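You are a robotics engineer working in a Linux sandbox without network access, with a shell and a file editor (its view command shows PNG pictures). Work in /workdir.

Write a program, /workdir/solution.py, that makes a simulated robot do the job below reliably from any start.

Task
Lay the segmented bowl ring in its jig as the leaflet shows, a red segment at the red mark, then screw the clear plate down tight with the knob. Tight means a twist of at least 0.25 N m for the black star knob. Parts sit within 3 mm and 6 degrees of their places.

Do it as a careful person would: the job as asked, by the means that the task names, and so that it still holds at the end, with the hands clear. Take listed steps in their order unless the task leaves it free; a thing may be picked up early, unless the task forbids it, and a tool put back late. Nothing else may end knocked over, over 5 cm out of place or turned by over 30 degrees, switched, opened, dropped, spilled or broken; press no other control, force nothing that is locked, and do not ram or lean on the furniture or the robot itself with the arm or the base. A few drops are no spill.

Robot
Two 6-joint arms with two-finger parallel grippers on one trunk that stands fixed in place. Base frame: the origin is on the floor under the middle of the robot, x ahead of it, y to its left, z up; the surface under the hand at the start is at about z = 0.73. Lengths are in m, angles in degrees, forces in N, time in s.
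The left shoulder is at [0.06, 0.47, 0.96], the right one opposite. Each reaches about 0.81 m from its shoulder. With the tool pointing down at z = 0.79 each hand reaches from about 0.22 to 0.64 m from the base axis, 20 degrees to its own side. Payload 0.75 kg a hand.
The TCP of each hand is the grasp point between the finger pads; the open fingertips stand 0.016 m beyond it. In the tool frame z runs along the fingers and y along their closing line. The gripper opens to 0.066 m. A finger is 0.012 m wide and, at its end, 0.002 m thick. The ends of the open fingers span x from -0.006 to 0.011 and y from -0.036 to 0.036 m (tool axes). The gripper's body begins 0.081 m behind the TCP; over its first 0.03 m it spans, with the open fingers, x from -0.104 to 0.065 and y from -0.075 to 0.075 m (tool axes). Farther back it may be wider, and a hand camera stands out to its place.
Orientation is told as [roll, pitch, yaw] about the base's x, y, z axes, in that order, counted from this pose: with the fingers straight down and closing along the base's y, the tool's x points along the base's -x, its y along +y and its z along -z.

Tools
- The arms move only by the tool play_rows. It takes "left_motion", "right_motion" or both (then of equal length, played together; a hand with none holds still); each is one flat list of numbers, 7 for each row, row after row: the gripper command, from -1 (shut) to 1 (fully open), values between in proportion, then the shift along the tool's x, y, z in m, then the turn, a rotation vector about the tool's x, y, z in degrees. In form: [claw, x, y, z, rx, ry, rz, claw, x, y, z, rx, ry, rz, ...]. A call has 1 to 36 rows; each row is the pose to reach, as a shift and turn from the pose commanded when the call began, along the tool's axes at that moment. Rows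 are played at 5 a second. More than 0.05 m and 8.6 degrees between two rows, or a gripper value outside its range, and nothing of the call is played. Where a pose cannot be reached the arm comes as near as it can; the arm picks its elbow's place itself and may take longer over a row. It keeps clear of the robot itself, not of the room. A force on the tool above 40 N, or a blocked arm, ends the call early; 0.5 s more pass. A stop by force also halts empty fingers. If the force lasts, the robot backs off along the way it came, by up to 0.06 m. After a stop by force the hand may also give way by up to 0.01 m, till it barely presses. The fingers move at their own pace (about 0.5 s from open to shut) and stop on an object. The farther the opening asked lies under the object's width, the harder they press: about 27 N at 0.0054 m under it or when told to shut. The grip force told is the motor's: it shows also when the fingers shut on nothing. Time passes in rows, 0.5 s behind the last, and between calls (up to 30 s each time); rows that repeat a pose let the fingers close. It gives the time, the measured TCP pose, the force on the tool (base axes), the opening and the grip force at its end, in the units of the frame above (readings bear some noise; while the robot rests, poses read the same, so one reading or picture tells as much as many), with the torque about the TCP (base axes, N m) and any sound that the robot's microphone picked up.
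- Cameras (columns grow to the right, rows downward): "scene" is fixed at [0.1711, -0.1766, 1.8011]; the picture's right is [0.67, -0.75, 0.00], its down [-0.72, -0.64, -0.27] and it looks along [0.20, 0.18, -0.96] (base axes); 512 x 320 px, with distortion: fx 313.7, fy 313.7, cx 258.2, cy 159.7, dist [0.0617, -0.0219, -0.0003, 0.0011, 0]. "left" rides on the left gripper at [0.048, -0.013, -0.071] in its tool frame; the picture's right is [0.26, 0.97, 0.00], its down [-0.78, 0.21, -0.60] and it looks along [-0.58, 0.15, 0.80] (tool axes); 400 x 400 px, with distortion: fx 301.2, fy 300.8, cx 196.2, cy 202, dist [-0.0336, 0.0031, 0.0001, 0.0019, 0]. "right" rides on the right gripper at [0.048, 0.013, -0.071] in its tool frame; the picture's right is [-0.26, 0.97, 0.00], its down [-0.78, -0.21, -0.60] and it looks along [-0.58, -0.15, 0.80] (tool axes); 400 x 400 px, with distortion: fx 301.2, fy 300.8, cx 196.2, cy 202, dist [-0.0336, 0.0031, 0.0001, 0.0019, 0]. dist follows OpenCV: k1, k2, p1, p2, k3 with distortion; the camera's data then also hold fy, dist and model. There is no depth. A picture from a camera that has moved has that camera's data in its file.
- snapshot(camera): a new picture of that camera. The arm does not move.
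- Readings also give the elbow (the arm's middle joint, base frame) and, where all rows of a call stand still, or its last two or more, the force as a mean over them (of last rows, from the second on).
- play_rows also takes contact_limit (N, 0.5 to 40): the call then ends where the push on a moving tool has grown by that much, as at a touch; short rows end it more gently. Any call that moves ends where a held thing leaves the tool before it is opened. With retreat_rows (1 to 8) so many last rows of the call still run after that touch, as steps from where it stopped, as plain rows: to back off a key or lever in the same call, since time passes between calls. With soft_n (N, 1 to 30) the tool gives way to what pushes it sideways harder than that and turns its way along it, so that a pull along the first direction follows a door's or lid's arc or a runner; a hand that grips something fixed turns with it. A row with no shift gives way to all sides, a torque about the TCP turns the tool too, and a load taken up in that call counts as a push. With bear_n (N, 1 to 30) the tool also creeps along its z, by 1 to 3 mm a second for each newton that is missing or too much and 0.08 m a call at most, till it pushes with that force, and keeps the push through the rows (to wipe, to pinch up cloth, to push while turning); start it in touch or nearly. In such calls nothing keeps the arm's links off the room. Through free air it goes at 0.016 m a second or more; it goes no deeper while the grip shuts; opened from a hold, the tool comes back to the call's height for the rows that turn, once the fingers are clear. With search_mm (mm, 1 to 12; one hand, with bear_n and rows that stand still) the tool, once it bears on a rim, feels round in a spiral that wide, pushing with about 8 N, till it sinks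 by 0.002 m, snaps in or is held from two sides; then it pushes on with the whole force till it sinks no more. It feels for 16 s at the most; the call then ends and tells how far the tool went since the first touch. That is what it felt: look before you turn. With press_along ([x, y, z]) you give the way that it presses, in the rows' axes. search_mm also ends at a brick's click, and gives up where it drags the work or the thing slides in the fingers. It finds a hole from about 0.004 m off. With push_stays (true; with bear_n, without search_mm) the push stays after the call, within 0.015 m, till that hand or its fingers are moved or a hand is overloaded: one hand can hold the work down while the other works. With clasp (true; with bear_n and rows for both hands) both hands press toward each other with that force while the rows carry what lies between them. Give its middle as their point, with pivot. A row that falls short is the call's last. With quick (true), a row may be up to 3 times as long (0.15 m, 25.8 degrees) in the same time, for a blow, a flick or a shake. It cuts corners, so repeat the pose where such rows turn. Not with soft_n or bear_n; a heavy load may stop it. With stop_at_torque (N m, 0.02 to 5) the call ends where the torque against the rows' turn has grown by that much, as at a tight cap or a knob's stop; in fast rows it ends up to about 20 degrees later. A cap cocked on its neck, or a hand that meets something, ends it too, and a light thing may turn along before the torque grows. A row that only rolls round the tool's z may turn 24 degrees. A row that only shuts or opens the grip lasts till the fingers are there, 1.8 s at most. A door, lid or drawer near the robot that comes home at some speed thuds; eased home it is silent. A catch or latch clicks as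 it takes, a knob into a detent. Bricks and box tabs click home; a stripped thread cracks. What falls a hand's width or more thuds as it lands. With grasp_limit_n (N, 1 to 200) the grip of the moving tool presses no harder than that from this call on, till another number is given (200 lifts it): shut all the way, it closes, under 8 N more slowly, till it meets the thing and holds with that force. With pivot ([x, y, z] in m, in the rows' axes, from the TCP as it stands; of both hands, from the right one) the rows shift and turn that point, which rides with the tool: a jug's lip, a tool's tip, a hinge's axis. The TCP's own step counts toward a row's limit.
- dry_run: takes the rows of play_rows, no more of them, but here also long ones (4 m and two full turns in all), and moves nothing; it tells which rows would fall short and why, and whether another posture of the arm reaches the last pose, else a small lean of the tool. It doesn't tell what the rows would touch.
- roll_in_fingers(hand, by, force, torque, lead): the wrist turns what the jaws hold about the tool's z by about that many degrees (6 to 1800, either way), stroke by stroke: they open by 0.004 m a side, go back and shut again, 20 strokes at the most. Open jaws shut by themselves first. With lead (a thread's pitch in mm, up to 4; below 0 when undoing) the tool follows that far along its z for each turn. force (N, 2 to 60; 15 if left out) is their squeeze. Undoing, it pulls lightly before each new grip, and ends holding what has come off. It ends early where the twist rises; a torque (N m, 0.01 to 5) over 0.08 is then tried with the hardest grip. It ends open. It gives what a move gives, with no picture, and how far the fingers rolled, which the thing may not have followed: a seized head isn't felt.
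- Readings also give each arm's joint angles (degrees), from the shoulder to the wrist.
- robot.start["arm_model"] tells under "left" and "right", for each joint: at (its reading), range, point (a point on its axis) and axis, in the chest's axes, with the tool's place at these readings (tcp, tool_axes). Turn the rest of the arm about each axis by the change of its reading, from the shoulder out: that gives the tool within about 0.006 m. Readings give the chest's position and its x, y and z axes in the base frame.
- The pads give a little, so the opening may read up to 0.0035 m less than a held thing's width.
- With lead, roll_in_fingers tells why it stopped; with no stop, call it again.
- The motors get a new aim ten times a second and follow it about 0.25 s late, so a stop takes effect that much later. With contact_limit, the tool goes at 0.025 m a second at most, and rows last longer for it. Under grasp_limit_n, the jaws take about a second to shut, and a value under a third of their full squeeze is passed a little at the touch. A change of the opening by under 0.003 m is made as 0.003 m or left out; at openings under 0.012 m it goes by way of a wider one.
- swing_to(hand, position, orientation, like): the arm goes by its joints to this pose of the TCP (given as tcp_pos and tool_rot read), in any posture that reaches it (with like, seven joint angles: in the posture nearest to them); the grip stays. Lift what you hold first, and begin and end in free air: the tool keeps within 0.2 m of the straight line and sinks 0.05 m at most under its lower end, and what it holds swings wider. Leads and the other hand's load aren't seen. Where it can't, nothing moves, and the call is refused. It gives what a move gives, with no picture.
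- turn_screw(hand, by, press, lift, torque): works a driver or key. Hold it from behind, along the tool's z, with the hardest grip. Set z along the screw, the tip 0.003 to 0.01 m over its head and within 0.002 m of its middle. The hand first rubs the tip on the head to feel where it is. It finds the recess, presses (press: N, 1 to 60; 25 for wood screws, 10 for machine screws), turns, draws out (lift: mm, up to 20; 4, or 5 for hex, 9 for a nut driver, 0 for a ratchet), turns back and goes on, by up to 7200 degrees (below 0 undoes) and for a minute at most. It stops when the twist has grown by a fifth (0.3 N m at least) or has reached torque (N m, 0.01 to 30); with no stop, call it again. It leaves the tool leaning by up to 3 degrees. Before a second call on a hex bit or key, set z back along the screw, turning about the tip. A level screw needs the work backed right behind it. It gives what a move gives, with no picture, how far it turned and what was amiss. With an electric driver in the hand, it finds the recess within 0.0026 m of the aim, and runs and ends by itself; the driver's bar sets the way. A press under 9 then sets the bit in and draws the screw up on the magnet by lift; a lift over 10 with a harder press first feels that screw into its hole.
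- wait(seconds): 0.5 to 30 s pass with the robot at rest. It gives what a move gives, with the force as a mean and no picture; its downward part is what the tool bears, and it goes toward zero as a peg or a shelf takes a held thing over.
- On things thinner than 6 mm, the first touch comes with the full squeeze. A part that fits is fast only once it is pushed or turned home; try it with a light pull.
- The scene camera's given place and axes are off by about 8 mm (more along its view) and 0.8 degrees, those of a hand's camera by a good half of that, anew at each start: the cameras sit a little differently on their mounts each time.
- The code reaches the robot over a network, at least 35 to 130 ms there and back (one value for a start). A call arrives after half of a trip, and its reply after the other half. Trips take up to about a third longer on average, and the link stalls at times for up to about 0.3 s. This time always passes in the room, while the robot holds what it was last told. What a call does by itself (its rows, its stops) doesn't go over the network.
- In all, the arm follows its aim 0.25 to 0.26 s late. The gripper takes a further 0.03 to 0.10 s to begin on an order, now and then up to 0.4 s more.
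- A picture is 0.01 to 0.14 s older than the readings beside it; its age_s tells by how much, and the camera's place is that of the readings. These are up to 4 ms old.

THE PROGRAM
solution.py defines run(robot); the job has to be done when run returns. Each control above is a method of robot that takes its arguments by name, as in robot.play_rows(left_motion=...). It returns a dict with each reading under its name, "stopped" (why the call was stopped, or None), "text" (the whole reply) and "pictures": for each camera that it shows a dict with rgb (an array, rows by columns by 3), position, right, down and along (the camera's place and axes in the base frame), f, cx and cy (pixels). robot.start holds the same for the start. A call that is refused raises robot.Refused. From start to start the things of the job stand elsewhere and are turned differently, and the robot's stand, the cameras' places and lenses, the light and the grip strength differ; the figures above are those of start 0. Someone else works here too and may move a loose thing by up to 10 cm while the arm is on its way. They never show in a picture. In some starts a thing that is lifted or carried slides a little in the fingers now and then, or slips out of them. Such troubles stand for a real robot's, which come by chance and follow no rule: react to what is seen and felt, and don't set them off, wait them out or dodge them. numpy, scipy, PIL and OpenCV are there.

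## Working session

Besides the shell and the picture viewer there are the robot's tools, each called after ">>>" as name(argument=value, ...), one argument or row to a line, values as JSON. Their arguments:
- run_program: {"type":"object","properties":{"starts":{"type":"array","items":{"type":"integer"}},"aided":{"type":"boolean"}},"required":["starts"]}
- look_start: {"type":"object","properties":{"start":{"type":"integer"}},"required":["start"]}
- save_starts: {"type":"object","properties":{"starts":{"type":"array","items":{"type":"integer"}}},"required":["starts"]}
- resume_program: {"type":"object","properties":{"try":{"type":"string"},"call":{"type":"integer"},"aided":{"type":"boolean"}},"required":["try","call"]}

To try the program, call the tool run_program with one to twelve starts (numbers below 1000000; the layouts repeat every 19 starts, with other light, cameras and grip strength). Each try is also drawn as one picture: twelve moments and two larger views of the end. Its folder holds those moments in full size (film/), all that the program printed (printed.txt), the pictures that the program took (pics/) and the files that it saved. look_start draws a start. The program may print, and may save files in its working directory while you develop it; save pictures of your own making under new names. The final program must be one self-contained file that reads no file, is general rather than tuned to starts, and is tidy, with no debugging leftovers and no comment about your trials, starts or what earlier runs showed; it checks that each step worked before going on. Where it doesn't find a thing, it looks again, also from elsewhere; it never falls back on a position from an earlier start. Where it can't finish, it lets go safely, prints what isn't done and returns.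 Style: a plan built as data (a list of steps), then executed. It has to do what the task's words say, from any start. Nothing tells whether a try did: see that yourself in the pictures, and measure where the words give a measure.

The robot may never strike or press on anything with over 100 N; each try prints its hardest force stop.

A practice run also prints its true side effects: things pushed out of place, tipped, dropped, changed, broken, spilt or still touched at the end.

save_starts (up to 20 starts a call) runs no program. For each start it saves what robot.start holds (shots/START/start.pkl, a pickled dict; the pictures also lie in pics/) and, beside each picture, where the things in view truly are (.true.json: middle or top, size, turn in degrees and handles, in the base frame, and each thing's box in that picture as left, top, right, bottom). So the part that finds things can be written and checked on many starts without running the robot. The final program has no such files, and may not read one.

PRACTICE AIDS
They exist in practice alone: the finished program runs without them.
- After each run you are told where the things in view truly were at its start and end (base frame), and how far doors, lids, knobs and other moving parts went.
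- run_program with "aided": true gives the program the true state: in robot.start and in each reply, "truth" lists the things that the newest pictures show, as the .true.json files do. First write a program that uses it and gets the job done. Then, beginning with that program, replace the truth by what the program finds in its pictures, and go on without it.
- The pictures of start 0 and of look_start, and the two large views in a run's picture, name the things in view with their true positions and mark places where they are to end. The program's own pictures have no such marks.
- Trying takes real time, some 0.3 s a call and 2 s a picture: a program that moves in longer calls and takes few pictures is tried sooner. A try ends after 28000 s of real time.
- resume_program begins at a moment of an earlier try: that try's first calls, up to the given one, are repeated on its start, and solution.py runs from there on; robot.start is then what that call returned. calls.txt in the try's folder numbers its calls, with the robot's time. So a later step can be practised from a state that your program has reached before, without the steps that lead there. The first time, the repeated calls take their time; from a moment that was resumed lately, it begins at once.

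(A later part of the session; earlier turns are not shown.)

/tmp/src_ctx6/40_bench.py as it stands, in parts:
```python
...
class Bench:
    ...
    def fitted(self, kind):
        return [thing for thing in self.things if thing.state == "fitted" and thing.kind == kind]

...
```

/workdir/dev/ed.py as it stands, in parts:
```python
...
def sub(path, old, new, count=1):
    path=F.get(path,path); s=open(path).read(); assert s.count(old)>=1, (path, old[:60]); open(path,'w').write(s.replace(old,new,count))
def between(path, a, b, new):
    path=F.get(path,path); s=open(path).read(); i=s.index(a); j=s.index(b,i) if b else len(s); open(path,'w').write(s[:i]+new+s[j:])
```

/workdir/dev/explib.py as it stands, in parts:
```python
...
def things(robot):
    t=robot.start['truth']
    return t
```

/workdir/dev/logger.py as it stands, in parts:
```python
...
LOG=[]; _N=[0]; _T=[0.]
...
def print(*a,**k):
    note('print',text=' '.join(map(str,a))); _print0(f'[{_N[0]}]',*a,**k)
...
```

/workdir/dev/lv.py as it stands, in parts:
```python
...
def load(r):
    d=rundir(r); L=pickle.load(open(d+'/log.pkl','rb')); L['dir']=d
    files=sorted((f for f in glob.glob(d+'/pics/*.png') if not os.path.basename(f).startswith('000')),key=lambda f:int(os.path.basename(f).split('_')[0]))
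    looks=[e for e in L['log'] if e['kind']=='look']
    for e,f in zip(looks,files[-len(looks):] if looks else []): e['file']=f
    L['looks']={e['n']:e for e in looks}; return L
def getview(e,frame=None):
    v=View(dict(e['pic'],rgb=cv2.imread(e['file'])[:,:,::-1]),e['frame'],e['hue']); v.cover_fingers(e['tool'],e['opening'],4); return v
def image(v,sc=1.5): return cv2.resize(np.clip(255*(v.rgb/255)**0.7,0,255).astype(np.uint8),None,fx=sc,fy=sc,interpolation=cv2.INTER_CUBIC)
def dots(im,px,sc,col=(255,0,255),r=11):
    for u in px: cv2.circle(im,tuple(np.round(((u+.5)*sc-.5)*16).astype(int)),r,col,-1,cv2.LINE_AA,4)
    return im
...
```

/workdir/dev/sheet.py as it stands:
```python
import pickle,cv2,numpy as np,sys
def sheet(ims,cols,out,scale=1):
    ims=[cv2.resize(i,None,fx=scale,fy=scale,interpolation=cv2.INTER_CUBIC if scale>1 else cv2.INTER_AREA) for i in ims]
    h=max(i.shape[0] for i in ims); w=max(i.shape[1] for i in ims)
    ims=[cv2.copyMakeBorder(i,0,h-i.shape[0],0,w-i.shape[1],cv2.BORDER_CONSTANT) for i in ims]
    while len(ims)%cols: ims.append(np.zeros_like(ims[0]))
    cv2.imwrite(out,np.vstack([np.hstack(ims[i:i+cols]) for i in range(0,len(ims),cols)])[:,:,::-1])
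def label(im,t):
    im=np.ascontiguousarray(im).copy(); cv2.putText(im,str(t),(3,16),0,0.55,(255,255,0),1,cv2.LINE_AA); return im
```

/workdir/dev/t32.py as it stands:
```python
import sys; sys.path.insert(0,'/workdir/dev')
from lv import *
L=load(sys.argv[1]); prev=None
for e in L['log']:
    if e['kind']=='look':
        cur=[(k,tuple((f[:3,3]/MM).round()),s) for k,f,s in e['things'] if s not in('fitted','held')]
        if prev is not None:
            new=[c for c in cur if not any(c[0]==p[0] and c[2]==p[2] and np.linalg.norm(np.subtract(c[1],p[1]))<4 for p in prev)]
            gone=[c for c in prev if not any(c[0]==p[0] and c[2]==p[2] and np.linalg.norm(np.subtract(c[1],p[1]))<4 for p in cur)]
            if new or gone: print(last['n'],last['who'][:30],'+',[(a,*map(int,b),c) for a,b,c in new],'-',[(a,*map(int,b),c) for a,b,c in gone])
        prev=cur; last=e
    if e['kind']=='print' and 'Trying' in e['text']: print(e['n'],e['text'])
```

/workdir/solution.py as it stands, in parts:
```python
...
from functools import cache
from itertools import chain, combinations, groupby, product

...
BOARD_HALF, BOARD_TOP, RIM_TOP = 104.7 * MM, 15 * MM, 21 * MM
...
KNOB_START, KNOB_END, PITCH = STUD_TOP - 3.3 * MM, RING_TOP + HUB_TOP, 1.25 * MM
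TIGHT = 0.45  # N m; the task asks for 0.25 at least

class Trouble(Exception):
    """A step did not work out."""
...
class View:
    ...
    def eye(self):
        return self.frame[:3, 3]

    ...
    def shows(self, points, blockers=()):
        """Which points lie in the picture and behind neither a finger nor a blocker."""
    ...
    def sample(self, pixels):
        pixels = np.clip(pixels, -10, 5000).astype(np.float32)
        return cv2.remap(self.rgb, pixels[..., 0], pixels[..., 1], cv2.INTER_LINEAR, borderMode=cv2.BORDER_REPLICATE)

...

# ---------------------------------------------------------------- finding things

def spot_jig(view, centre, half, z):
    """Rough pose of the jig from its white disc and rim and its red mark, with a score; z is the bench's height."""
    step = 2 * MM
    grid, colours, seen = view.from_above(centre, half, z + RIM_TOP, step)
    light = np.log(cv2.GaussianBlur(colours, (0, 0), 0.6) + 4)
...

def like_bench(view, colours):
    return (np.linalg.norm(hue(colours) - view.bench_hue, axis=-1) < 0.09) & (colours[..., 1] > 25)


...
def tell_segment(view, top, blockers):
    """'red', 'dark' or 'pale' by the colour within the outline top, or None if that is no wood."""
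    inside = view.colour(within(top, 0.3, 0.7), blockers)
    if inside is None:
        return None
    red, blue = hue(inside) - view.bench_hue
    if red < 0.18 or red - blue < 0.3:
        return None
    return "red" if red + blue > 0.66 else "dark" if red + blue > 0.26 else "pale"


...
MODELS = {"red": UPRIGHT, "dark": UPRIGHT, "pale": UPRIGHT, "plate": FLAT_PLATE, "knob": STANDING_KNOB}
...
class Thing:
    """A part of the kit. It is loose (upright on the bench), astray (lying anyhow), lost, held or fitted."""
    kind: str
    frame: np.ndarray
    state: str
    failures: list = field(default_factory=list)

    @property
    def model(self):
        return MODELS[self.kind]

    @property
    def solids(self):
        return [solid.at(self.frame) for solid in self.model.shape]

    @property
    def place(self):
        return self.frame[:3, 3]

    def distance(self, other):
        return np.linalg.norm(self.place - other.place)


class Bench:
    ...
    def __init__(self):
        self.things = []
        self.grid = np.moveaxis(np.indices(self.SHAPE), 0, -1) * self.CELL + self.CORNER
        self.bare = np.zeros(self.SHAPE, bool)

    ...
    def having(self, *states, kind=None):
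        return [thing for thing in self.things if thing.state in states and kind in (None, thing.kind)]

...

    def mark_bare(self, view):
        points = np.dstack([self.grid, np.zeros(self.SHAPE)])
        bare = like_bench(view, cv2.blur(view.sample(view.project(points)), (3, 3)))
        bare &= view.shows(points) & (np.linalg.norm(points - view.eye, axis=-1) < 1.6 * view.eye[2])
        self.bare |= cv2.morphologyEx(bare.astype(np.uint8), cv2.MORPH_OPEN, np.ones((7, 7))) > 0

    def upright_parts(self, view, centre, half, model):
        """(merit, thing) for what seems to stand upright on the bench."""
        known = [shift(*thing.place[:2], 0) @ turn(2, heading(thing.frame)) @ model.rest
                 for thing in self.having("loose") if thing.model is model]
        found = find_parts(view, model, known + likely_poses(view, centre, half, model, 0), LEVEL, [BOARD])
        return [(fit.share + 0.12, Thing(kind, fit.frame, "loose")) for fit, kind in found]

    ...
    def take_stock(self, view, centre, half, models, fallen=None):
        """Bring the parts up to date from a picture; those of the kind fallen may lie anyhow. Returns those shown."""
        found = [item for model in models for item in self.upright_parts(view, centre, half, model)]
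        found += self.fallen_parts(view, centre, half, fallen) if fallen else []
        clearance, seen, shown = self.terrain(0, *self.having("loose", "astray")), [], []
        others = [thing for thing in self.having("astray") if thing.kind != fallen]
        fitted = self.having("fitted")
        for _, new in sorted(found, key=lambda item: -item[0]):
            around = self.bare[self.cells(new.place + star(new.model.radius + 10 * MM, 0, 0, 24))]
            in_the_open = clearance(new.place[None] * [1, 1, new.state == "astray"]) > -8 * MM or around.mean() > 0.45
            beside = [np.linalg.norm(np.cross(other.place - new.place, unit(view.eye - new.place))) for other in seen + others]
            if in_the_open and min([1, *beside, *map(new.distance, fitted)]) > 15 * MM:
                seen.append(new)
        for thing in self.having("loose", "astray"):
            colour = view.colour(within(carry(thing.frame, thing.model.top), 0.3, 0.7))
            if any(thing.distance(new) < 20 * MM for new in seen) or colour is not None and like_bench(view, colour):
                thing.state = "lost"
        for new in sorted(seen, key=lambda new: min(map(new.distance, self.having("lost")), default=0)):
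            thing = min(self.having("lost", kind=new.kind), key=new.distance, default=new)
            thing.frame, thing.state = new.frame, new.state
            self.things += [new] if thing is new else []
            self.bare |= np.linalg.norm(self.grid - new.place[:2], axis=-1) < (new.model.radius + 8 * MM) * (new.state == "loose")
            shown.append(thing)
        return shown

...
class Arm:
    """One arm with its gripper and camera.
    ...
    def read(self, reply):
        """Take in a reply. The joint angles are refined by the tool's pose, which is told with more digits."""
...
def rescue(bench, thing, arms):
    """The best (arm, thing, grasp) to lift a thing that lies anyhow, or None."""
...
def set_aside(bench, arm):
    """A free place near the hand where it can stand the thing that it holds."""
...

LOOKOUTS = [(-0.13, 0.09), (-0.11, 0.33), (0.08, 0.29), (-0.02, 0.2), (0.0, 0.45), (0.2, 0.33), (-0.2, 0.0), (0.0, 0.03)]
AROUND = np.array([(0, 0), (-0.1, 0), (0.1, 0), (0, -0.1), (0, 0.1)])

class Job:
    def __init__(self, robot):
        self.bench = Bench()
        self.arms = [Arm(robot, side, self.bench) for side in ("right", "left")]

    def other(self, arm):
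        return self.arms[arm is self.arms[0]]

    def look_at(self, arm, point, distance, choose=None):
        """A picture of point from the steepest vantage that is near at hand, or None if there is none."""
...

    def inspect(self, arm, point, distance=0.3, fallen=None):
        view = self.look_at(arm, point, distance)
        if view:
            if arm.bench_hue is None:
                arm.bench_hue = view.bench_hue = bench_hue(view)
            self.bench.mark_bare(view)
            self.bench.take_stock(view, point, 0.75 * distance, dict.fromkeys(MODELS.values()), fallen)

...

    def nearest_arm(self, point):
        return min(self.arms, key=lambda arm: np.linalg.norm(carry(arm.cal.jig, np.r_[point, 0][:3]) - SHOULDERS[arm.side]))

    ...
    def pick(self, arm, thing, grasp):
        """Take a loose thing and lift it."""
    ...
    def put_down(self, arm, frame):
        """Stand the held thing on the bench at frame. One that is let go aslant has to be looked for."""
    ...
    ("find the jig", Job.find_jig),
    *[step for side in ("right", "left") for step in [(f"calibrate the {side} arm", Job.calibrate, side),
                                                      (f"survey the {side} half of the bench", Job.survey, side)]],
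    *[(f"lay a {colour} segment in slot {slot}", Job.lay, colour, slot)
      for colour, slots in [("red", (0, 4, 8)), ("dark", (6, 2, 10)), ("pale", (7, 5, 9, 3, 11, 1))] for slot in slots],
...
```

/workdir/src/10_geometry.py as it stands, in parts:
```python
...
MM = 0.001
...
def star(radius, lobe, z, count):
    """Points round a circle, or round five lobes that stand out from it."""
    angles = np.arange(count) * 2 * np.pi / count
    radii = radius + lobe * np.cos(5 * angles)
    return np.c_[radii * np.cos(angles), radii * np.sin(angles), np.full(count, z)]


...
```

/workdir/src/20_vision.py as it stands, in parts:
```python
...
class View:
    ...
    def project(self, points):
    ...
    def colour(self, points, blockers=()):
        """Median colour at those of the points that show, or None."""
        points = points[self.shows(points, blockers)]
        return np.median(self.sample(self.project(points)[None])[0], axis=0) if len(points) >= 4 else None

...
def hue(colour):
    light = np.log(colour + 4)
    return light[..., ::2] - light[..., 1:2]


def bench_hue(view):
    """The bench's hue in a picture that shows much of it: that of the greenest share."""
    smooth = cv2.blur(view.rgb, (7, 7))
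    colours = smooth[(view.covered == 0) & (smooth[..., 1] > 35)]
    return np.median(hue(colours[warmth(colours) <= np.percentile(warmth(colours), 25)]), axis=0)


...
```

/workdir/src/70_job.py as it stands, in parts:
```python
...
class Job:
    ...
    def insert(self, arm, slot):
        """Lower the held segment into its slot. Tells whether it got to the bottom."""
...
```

```bash
cd /workdir && cat > dev/t34.py <<'E'
import sys; sys.path.insert(0,'/workdir/dev')
from lv import *
L=load(sys.argv[1]); P=np.array([*map(float,sys.argv[2:4]),22])*MM; lo,hi=map(int,sys.argv[4:6])
np.set_printoptions(precision=2); ims=[]
for n,e in L['looks'].items():
    if lo<=n<=hi and 'inspect' in e['who']:
        v=getview(e); v.bench_hue=e['hue'] if e['hue'] is not None else bench_hue(v)
        c=v.colour(P+star(5*MM,0,0,8))
        if c is None: continue
        u=v.project(P[None])[0]; print(n,u.round(),c,hue(c)-v.bench_hue,round(np.linalg.norm(P-v.eye),2))
        im=image(v,1.0)
        for f in L['log']:
            if f['kind']=='fit' and f['n']==n: dots(im,f['pts'],1.0,(255,0,255) if f['share']>0.66 else (0,255,255))
        cv2.circle(im,tuple(u.astype(int)),40,(255,255,0),1); ims.append(label(im,str(n)))
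sheet(ims[:9],3,'a.png')
E
python3 dev/t34.py 036_start29 -195 187 0 258
```

```text
65 [88.  6.] [137.5  101.54  84.61] [ 0.42 -0.05] 0.31
257 [112.  26.] [114.53  83.78  69.43] [ 0.45 -0.06] 0.25
```

View /workdir/dev/a.png

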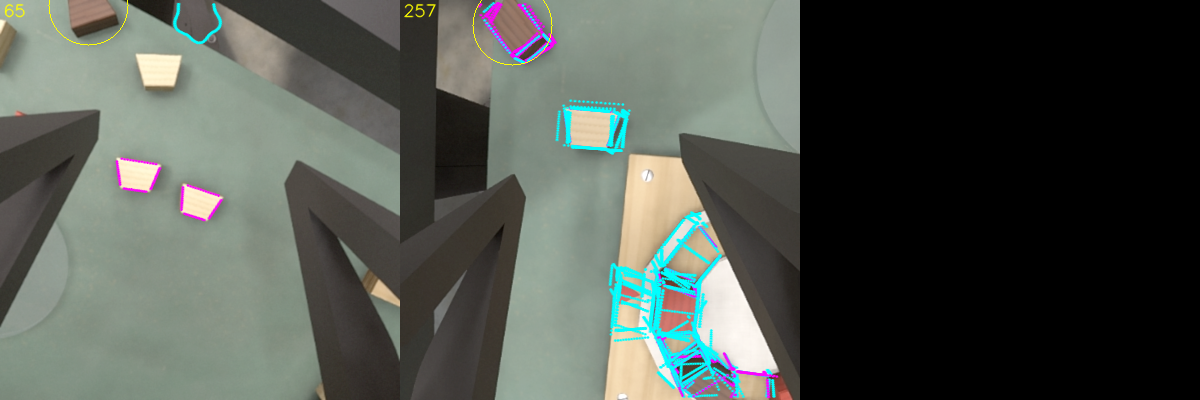

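```bash
cd /workdir && cat > dev/t35.py <<'E'
import sys; sys.path.insert(0,'/workdir/dev')
from lv import *
np.set_printoptions(precision=2)
P=[];C=[]
for d in sorted(glob.glob('../runs/026*')+glob.glob('../runs/036*')+glob.glob('../runs/025*')):
    L=load(os.path.basename(d))
    steps=[e for e in L['log'] if e['kind']=='look' and 'pick' in e['who']]
    th=steps[0]['things']; P+=[f[:3,3] for k,f,s in th]
    print(os.path.basename(d)[9:],len(th),end='; ')
    pales=[f for k,f,s in th if k=='pale']
    for n,e in L['looks'].items():
        if 'survey' in e['who'] and 'file' in e:
            v=getview(e); h=e['hue'] if e['hue'] is not None else bench_hue(v)
            for f in pales:
                c=v.colour(f[:3,3]+[0,0,0.011]+star(5*MM,0,0,8))
                if c is not None: C.append([*c,*(hue(c)-h)])
P=np.array(P)/MM; print(); print(P.min(0),P.max(0)); C=np.array(C)
print(len(C),(C[:,0]>248).mean(),(C[:,1]>248).mean())
print(C[np.argsort(-C[:,1])][:40:2])
E
python3 dev/t35.py
```

```text
19 14; 20 14; 22 12; 25 13; 28 14; 30 13; 31 13; 32 14; 33 13; 34 14; 38 13; 39 14; 40 14; 41 14; 42 13; 43 13; 44 13; 45 13; 46 14; 47 14; 48 13; 49 14; 21 13; 26 13; 29 12; 50 13; 51 13; 52 13; 53 13; 54 13; 55 13; 56 14; 
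[-197.38 -399.84   -0.71] [215.04 447.69  11.96]
342 0.13157894736842105 0.005847953216374269
[[254.11 252.48 205.52   0.21  -0.07]
 [254.95 246.92 187.71   0.19  -0.1 ]
 [254.41 244.29 188.23   0.22  -0.08]
 [255.   241.11 180.33   0.21  -0.11]
 [254.83 240.72 192.97   0.18  -0.09]
 [254.45 239.03 189.51   0.19  -0.1 ]
 [254.83 237.8  171.12   0.2   -0.09]
 [252.78 236.71 184.79   0.25  -0.13]
 [248.74 233.96 185.29   0.25  -0.11]
 [254.46 233.59 178.71   0.24  -0.11]
 [248.55 232.53 176.72   0.24  -0.09]
 [251.23 232.04 182.78   0.21  -0.08]
 [254.83 231.97 165.65   0.19  -0.11]
 [246.54 230.67 182.37   0.25  -0.11]
 [250.36 229.09 177.27   0.23  -0.09]
 [254.38 227.75 163.91   0.21  -0.11]
 [243.15 226.99 169.8    0.25  -0.11]
 [250.96 226.83 167.59   0.27  -0.11]
 [255.   226.35 166.6    0.21  -0.1 ]
 [239.28 225.11 174.87   0.24  -0.09]]
```

```bash
cd /workdir && cp -r src old/src_ctx7 && cat dev/ed.py && cat dev/t31.py && cat dev/e15.py && cat dev/e14.py
```

```text
import os
os.chdir('/workdir')
F={'geo':'src/10_geometry.py','vis':'src/20_vision.py','kin':'src/30_kinematics.py','bench':'src/40_bench.py','arm':'src/50_arm.py','plan':'src/60_planning.py','job':'src/70_job.py'}
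def sub(path, old, new, count=1):
    path=F.get(path,path); s=open(path).read(); assert s.count(old)>=1, (path, old[:60]); open(path,'w').write(s.replace(old,new,count))
def between(path, a, b, new):
    path=F.get(path,path); s=open(path).read(); i=s.index(a); j=s.index(b,i) if b else len(s); open(path,'w').write(s[:i]+new+s[j:])
# stray candidates in a logged picture: t31.py RUN n:kind:x:y ...
from lv import *
L=load(sys.argv[1]); b=job_at(L,"lay").bench; ims=[]
for a in sys.argv[2:]:
    n,kind,x,y=a.split(':'); e=L['looks'][int(n)]; v=getview(e); p=np.array([float(x),float(y)])*MM
    b.things=[Thing(k,f,s) for k,f,s in e['things']]; model=MODELS[kind]
    bl=[BOARD,RIM,STUD,*(t.solids[-1] for t in b.having('fitted'))]; found=[]
    for rest in [model,*TOPPLED.get(model,[])]:
        for g in [t.frame for t in b.having('astray',kind=kind)]+[g for fl in (0,RIM_TOP,RING_TOP) for g in likely_poses(v,p,.04,rest,fl)]:
          for doubt in (3*MM,5*MM):
            sc=v.focal[0]/np.linalg.norm(g[:3,3]-v.eye); f=fit_body(v,model.edges_of,g,ASKEW,np.maximum(np.array([doubt,2.4*MM,1.6*MM])*sc,(4,3,2)),bl)
            if f.hits>30 and np.linalg.norm(f.frame[:2,3]-p)<.025: found.append((f,rest.tell(v,carry(f.frame,rest.top),bl)))
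    found.sort(key=lambda f:-f[0].share); cl=b.terrain(2*MM,*b.having('loose','astray')); pts=cloud(model.shape[-1].corners,8*MM)
    for f,t in found[:3]: print(n,f.hits,'%.2f'%f.share,t,f.frame[:3,3]/MM,f.frame[2,:3]*10,'shows %.2f clear %.1f'%(v.shows(carry(f.frame,pts)).mean(),cl(carry(f.frame,pts))/MM))
    r=b.take_stock(v,p,.04,[model],kind); print('   ->',[(t.kind,t.state,t.place/MM) for t in r if t.state=='astray'])
    sc=400/(70*v.focal[0]*MM/np.linalg.norm(np.r_[p,.025]-v.eye)); im=image(v,sc)
    if found: f=found[0][0]; P=carry(f.frame,model.edges_of(carry(inverse(f.frame),v.eye))[0]); dots(im,v.project(P[v.shows(P,bl)]),sc,r=20)
    c=np.clip((v.project(np.r_[p,.025])*sc).astype(int),0,int(400*sc)); ims.append(label(np.ascontiguousarray(cv2.copyMakeBorder(im,200,200,200,200,0)[c[1]:c[1]+400,c[0]:c[0]+400]),a))
sheet(ims,4,'a.png')
# deliberate drops on the way to the slot, to test the recovery in the real flow
_rng=np.random.default_rng(SEED); _ins=Job.insert; _dropped=set()
def _insert(self,arm,slot):
    if slot not in _dropped and _rng.random()<PDROP:
        _dropped.add(slot); tilt,target=seating(arm,inverse(arm.in_hand),slot,self.bench.terrain(2*MM),np.arange(-4,5,2)*DEG,SPARE/2)
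        a=arm.q; b=arm.offset_joints(arm.cal.joints(target),entry_offset(slot,tilt)+UP*34*MM)
        for _ in range(50):
            s=min(1,_rng.uniform(.5,1.15)); q=a+(b-a)*s
            if np.linalg.norm((arm.cal.tool(q)@arm.in_hand)[:2,3])<0.115: break
        cl=self.bench.terrain(14*MM,floor=HUB_TOP)
        while cl(carry(arm.cal.tool(q),arm.points()))<10*MM: q=q-[0,.5*DEG,0,0,0,0]
        arm.travel(q); print('DROP',arm.thing.kind,slot,(arm.tool@arm.in_hand)[:3,3]/MM); arm.grip(40*MM); arm.rise(.025); arm.grip(SHUT); raise Trouble('dropped')
    return _ins(self,arm,slot)
Job.insert=_insert
_search=Job.search
def _s(self,thing,points):
    n=_N[0]; _search(self,thing,points); print('  search',thing.kind,thing.state,thing.place/MM,thing.frame[2,:3],_N[0]-n)
Job.search=_s
# deliberate drops of segments on the bench, tilted, to test the recovery
def lay(self,colour,slot):
    rng=np.random.default_rng(SEED)
    for k in range(NDROP):
        try:
            things=self.gather('pale'); things=[t for t in self.bench.having('loose') if t.model is UPRIGHT]; rng.shuffle(things)
            G=[g for g in GRASPS[UPRIGHT] if g.cost<6 and (g.width>0.03)==(k%3!=0)]; rng.shuffle(G)
            arm,thing,grasp=direct_pick(self.bench,things[:1]+things,[(0,a,g) for g in G for a in self.arms],1)
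            self.pick(arm,thing,grasp)
            for _ in range(300):
                p=np.r_[thing.place[:2]+rng.normal(0,.01,2),.06] if not OVERJIG else np.r_[star(rng.uniform(.03,.1),0,0,50)[rng.integers(50),:2],.085]
                tool=shift(*p)@turn(2,rng.uniform(0,7))@turn(1,rng.uniform(-25,40)*DEG)@DOWN@shift(*-FINGERTIP)
                f=tool@arm.in_hand
                if arm.reaches(tool) and (OVERJIG or abs(f[2,2])<0.7) and self.bench.terrain(.005)(carry(tool,arm.points()))>0.005: break
            arm.travel(arm.cal.joints(tool)); arm.grip(WIDE_OPEN); arm.grip(SHUT)
            self.recover(); n0=_N[0]
            self.search(thing,thing.place[:2]+AROUND)
            print(k,thing.kind,'dropped tilt %.0f ->'%(np.arccos(abs(f[2,2]))/DEG),thing.state,thing.place/MM,'up',thing.frame[2,:3],'calls',_N[0]-n0)
            for j in range(4):
                try: self.gather('pale'); break
                except Trouble as e: print('  T',str(e)[:100]); self.recover()
            print('   now',[(t.kind,t.state) for t in self.bench.things if t.state!='loose' and t.state!='fitted'],len(self.bench.things),'calls',_N[0]-n0)
        except Trouble as e:
            print(k,'TROUBLE',str(e)[:130]); self.recover()
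    self.withdraw(); raise SystemError
Job.lay=lay
PLAN=[(t,lay if f.__name__=='lay' else f,*a) for t,f,*a in PLAN]
```

```bash
cd /workdir && cat > dev/ed1.py <<'E'
import sys; sys.path.insert(0,'dev')
from ed import *
sub('vis','''def like_bench(view, colours):
    return (np.linalg.norm(hue(colours) - view.bench_hue, axis=-1) < 0.09) & (colours[..., 1] > 25)
''','''def like_bench(view, colours):
    return (np.linalg.norm(hue(colours) - view.bench_hue, axis=-1) < 0.09) & (colours[..., 1] > 25) & (colours[..., 0] < GLARE)
''')
sub('vis','''    if inside is None:
        return None
    red, blue = hue(inside) - view.bench_hue
''','''    if inside is None:
        return None
    if inside[0] > GLARE and inside[2] < inside[1] - 12:
        return "pale" if inside[1] > 185 else "red"
    red, blue = hue(inside) - view.bench_hue
''')
sub('vis','''# ---------------------------------------------------------------- finding things

''','''# ---------------------------------------------------------------- finding things

GLARE = 246  # a colour with more red than this is overexposed, and its hue tells nothing


''')
sub('geo','''TIGHT = 0.45''','''KIT = ["red"] * 3 + ["dark"] * 3 + ["pale"] * 6 + ["plate", "knob"]
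TIGHT = 0.45''')
sub('bench','''"""A part of the kit. It is loose (upright on the bench), astray (lying anyhow), lost, held or fitted."""''',
'''"""A part of the kit.

    It is loose (upright on the bench), astray (lying anyhow), held, fitted, lost (to be looked
    for) or missing (looked for in vain).
    """''')
sub('bench','''        self.things = []
''','''        self.things = [Thing(kind, np.eye(4), "lost") for kind in KIT]
''')
between('bench','    def mark_bare(','    def upright_parts(','''    def bell(self, centre, widths):
        """A weight for each cell that falls off from the centre."""
        return np.exp(-0.5 * (((self.grid - centre[:2]) / widths) ** 2).sum(axis=-1))

    def scan(self, view):
        """Note where a picture shows bare bench. Returns the cells on which a part would show well."""
        points = np.dstack([self.grid, np.zeros(self.SHAPE)])
        shown = view.shows(points) & (np.linalg.norm(points - view.eye, axis=-1) < 1.6 * view.eye[2])
        bare = shown & like_bench(view, cv2.blur(view.sample(view.project(points)), (3, 3)))
        self.bare |= cv2.morphologyEx(bare.astype(np.uint8), cv2.MORPH_OPEN, np.ones((7, 7))) > 0
        return cv2.erode(shown.astype(np.uint8), np.ones((23, 23))) > 0

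''')
sub('bench','''        for new in sorted(seen, key=lambda new: min(map(new.distance, self.having("lost")), default=0)):
            thing = min(self.having("lost", kind=new.kind), key=new.distance, default=new)
''','''        for new in sorted(seen, key=lambda new: min(map(new.distance, self.having("lost")), default=0)):
            thing = min(self.having("lost", "missing", kind=new.kind), key=new.distance, default=new)
''')
between('job','LOOKOUTS = ','class Job:','')
sub('job','''        self.arms = [Arm(robot, side, self.bench) for side in ("right", "left")]
''','''        self.arms = [Arm(robot, side, self.bench) for side in ("right", "left")]
        self.distances = cycle((0.24, 0.18, 0.21, 0.27, 0.16))
''')
between('job','    def inspect(','    def nearest_arm(','''    def looks(self, chance, distances, fallen=None):
        """Take stock again and again, each time where unseen parts are likeliest to lie by the map chance."""
        for distance in distances:
            point = self.bench.grid.reshape(-1, 2)[cv2.GaussianBlur(chance, (0, 0), 22).argmax()]
            chance = chance * (1 - 0.8 * self.bench.bell(point, 0.05))
            arm = self.nearest_arm(point)
            if view := self.look_at(arm, point, distance):
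                if arm.bench_hue is None:
                    arm.bench_hue = view.bench_hue = bench_hue(view)
                chance[self.bench.scan(view) & (abs(self.bench.grid - point).max(axis=-1) < 0.7 * distance)] *= 0.03
                self.bench.take_stock(view, point, 0.75 * distance, dict.fromkeys(MODELS.values()), fallen)
            yield

    def survey(self):
        """Look over the bench till the whole kit has shown."""
        chance = self.bench.bell(*WORKTOP) * (abs(self.bench.grid).max(axis=-1) > BOARD_HALF)
        for count, _ in enumerate(self.looks(chance, [0.3] * 12 + [0.24] * 16), 1):
            if count >= 8 and not self.bench.having("lost"):
                return

    def search(self, thing):
        """Look for a lost thing, first round where it was last and then farther off."""
        chance = self.bench.bell(thing.place, 0.06) + 0.02 * self.bench.bell(*WORKTOP)
        if all(thing.state == "lost" for _ in self.looks(chance, islice(self.distances, 30), thing.kind)):
            thing.state = "missing"

    def gather(self, kind):
        """The loose parts of a kind, once the lost parts are looked for and those astray are stood on the bench."""
        for _ in range(12):
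            rescues = (rescue(self.bench, thing, self.arms) for thing in self.bench.having("astray"))
            if lost := self.bench.having("lost"):
                self.search(lost[0])
            elif plan := next(filter(None, rescues), None):
                self.pick(*plan)
                self.put_down(plan[0], set_aside(self.bench, plan[0]))
            else:
                break
        if not self.bench.having("loose", kind=kind):
            for thing in self.bench.having("astray", "missing", kind=kind):
                thing.state = "lost"
            raise Trouble(f"no {kind} part was found that can be used")
        return self.bench.having("loose", kind=kind)

''')
sub('job','''class Job:''','''WORKTOP = np.array([-0.05, 0.0]), np.array([0.11, 0.25])  # the middle and the spread of where parts lie


class Job:''')
sub('job','''    *[step for side in ("right", "left") for step in [(f"calibrate the {side} arm", Job.calibrate, side),
                                                      (f"survey the {side} half of the bench", Job.survey, side)]],
''','''    ("calibrate the right arm", Job.calibrate, "right"),
    ("calibrate the left arm", Job.calibrate, "left"),
    ("find the parts", Job.survey),
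''')
sub('geo','from itertools import chain, combinations, groupby, product','from itertools import chain, combinations, cycle, groupby, islice, product')
E
python3 dev/ed1.py && cat > dev/e16.py <<'E'
# survey only
def _report(self):
    print('found',len(self.bench.having('loose')),'lost',[t.kind for t in self.bench.having('lost')],'looks',sum(1 for e in LOG if e['kind']=='look' and 'survey' in e['who']))
PLAN=PLAN[:4]+[('r',_report)]
E
./build.sh dev/e16.py; python3 -c "import ast;ast.parse(open('solution.py').read())"; cat build.sh; grep -n "cycle\|distances" dev/logger.py
```

```text
1787 solution.py
#!/bin/bash
# usage: build.sh [final | extra dev files...]
cd /workdir
if [ "$1" = final ]; then cat src/*.py > solution.py; else cat src/*.py "$@" dev/logger.py > solution.py; fi
python3 -c "import ast;ast.parse(open('solution.py').read())" && wc -l solution.py
```

```bash
cd /workdir && python3 --version; cat runs/035_start39/printed.txt | cut -c1-150 | head -50; python3 - <<'E'
import json,glob
f=sorted(glob.glob('/workdir/shots/0/pics/*.true.json')+glob.glob('/workdir/shots/0/*.true.json'))
print(f); d=json.load(open(f[-1])); print(str(d)[:900])
E
```

```text
Python 3.13.15
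[68] DROP red 0 [-15.32 -95.47  50.99]
[71] Trying again: dropped
[81]   search red astray [  37.46 -180.32   16.  ] [-0.97 -0.26 -0.01] 6
[97]   search red astray [  80.74 -154.34   16.37] [-0.97 -0.24  0.02] 2
[113]   search red loose [  73.92 -153.13   10.74] [-0. -0.  1.] 2
[142] DROP red 4 [ 31.29 -55.23  60.12]
[145] Trying again: dropped
[151]   search red astray [ 25.64 -61.32  32.74] [ 0.01 -0.09  1.  ] 2
[214] DROP dark 6 [56.37  2.03 58.66]
[217] Trying again: dropped
[223]   search dark astray [107.64  -9.02  18.08] [-0.97 -0.25  0.01] 2
[227] Trying again: the dark part lies otherwise than it seemed
[262]   search dark lost [  80.   -156.     15.87] [-0.26 -0.97 -0.  ] 20
[293] DROP dark 2 [-30.72 -53.38  58.39]
[296] Trying again: dropped
[304]   search dark astray [-22.6  -53.32  30.42] [-0.09  0.16  0.98] 4
[306] Trying again: the dark part was not where it had been
[309]   search dark astray [-16.64 -52.71  30.07] [ 0.26 -0.02  0.97] 2
[311] Trying again: the dark part was not where it had been
[318]   search dark astray [-23.36 -53.53  26.09] [-0.01  0.3   0.95] 6
[335] Trying again: the dark part was not where it had been
[345]   search dark astray [61.85 -2.6  29.1 ] [-0.06 -0.04  1.  ] 9
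[408] DROP pale 7 [60.09 34.86 59.51]
[411] Trying again: dropped
[422]   search pale astray [-2.09 58.52 29.19] [ 0.16 -0.08  0.98] 7
[424] Trying again: the pale part was not where it had been
[429]   search pale astray [-0.42 64.37 30.94] [ 0.03 -0.02  1.  ] 4
[438] Trying again: the left arm stopped: stopped in row 6 (left hand): the force on the tool passed its limit at 40 N (the readings are from after th
[440] Trying again: the left arm stopped: stopped in row 5 (left hand): the force on the tool passed its limit at 40 N (the readings are from after th
[442] Trying again: the left arm stopped: stopped in row 5 (left hand): the force on the tool passed its limit at 40 N (the readings are from after th
[444] Trying again: the left arm stopped: stopped in row 5 (left hand): the force on the tool passed its limit at 40 N (the readings are from after th
[444] Gave up (too many tries failed). Not done: lay a pale segment in slot 7; lay a pale segment in slot 5; lay a pale segment in slot 9; lay a pale 
[446] Trying again: the left arm stopped: stopped in row 5 (left hand): the force on the tool passed its limit at 40 N (the readings are from after th
[448] Trying again: the left arm stopped: stopped in row 5 (left hand): the force on the tool passed its limit at 40 N (the readings are from after th
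[450] Trying again: the left arm stopped: stopped in row 5 (left hand): the force on the tool passed its limit at 40 N (the readings are from after th
[452] Trying again: the left arm stopped: stopped in row 5 (left hand): the force on the tool passed its limit at 40 N (the readings are from after th
[454] Trying again: the left arm stopped: stopped in row 6 (left hand): the force on the tool passed its limit at 40 N (the readings are from after th
[456] Trying again: the left arm stopped: stopped in row 5 (left hand): the force on the tool passed its limit at 40 N (the readings are from after th
[456] The hands could not be withdrawn: too many tries failed
calls 456 t 1166.4 cpu 251
['/workdir/shots/0/pics/000_left.true.json', '/workdir/shots/0/pics/000_right.true.json', '/workdir/shots/0/pics/000_scene.true.json']
{'time_s': 0.0, 'things': [{'name': 'red segment', 'centre': [0.413, 0.228, 0.741], 'size': [0.04, 0.026, 0.022], 'yaw': -36.0, 'tilt': 0, 'foot_top_z': [0.73, 0.752], 'box': [212, 110, 224, 121]}, {'name': 'pale segment', 'centre': [0.433, -0.177, 0.741], 'size': [0.04, 0.026, 0.022], 'yaw': 179.0, 'tilt': 0, 'foot_top_z': [0.73, 0.752]}, {'name': 'dark segment', 'centre': [0.324, 0.092, 0.741], 'size': [0.04, 0.026, 0.022], 'yaw': 24.0, 'tilt': 0, 'foot_top_z': [0.73, 0.752], 'box': [222, 152, 233, 164]}, {'name': 'pale segment', 'centre': [0.441, -0.25, 0.741], 'size': [0.04, 0.026, 0.022], 'yaw': -165.0, 'tilt': 0, 'foot_top_z': [0.73, 0.752], 'box': [319, 192, 332, 204]}, {'name': 'red segment', 'centre': [0.431, -0.435, 0.741], 'size': [0.04, 0.026, 0.022], 'yaw': -10.0, 'tilt': 0, 'foot_top_z': [0.73, 0.752], 'box': [362, 234, 377, 248]}, {'name': 'pale segment', 'centre': [0.365,
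```

```bash
cd /workdir
./build.sh
```

```text
1783 solution.py
```

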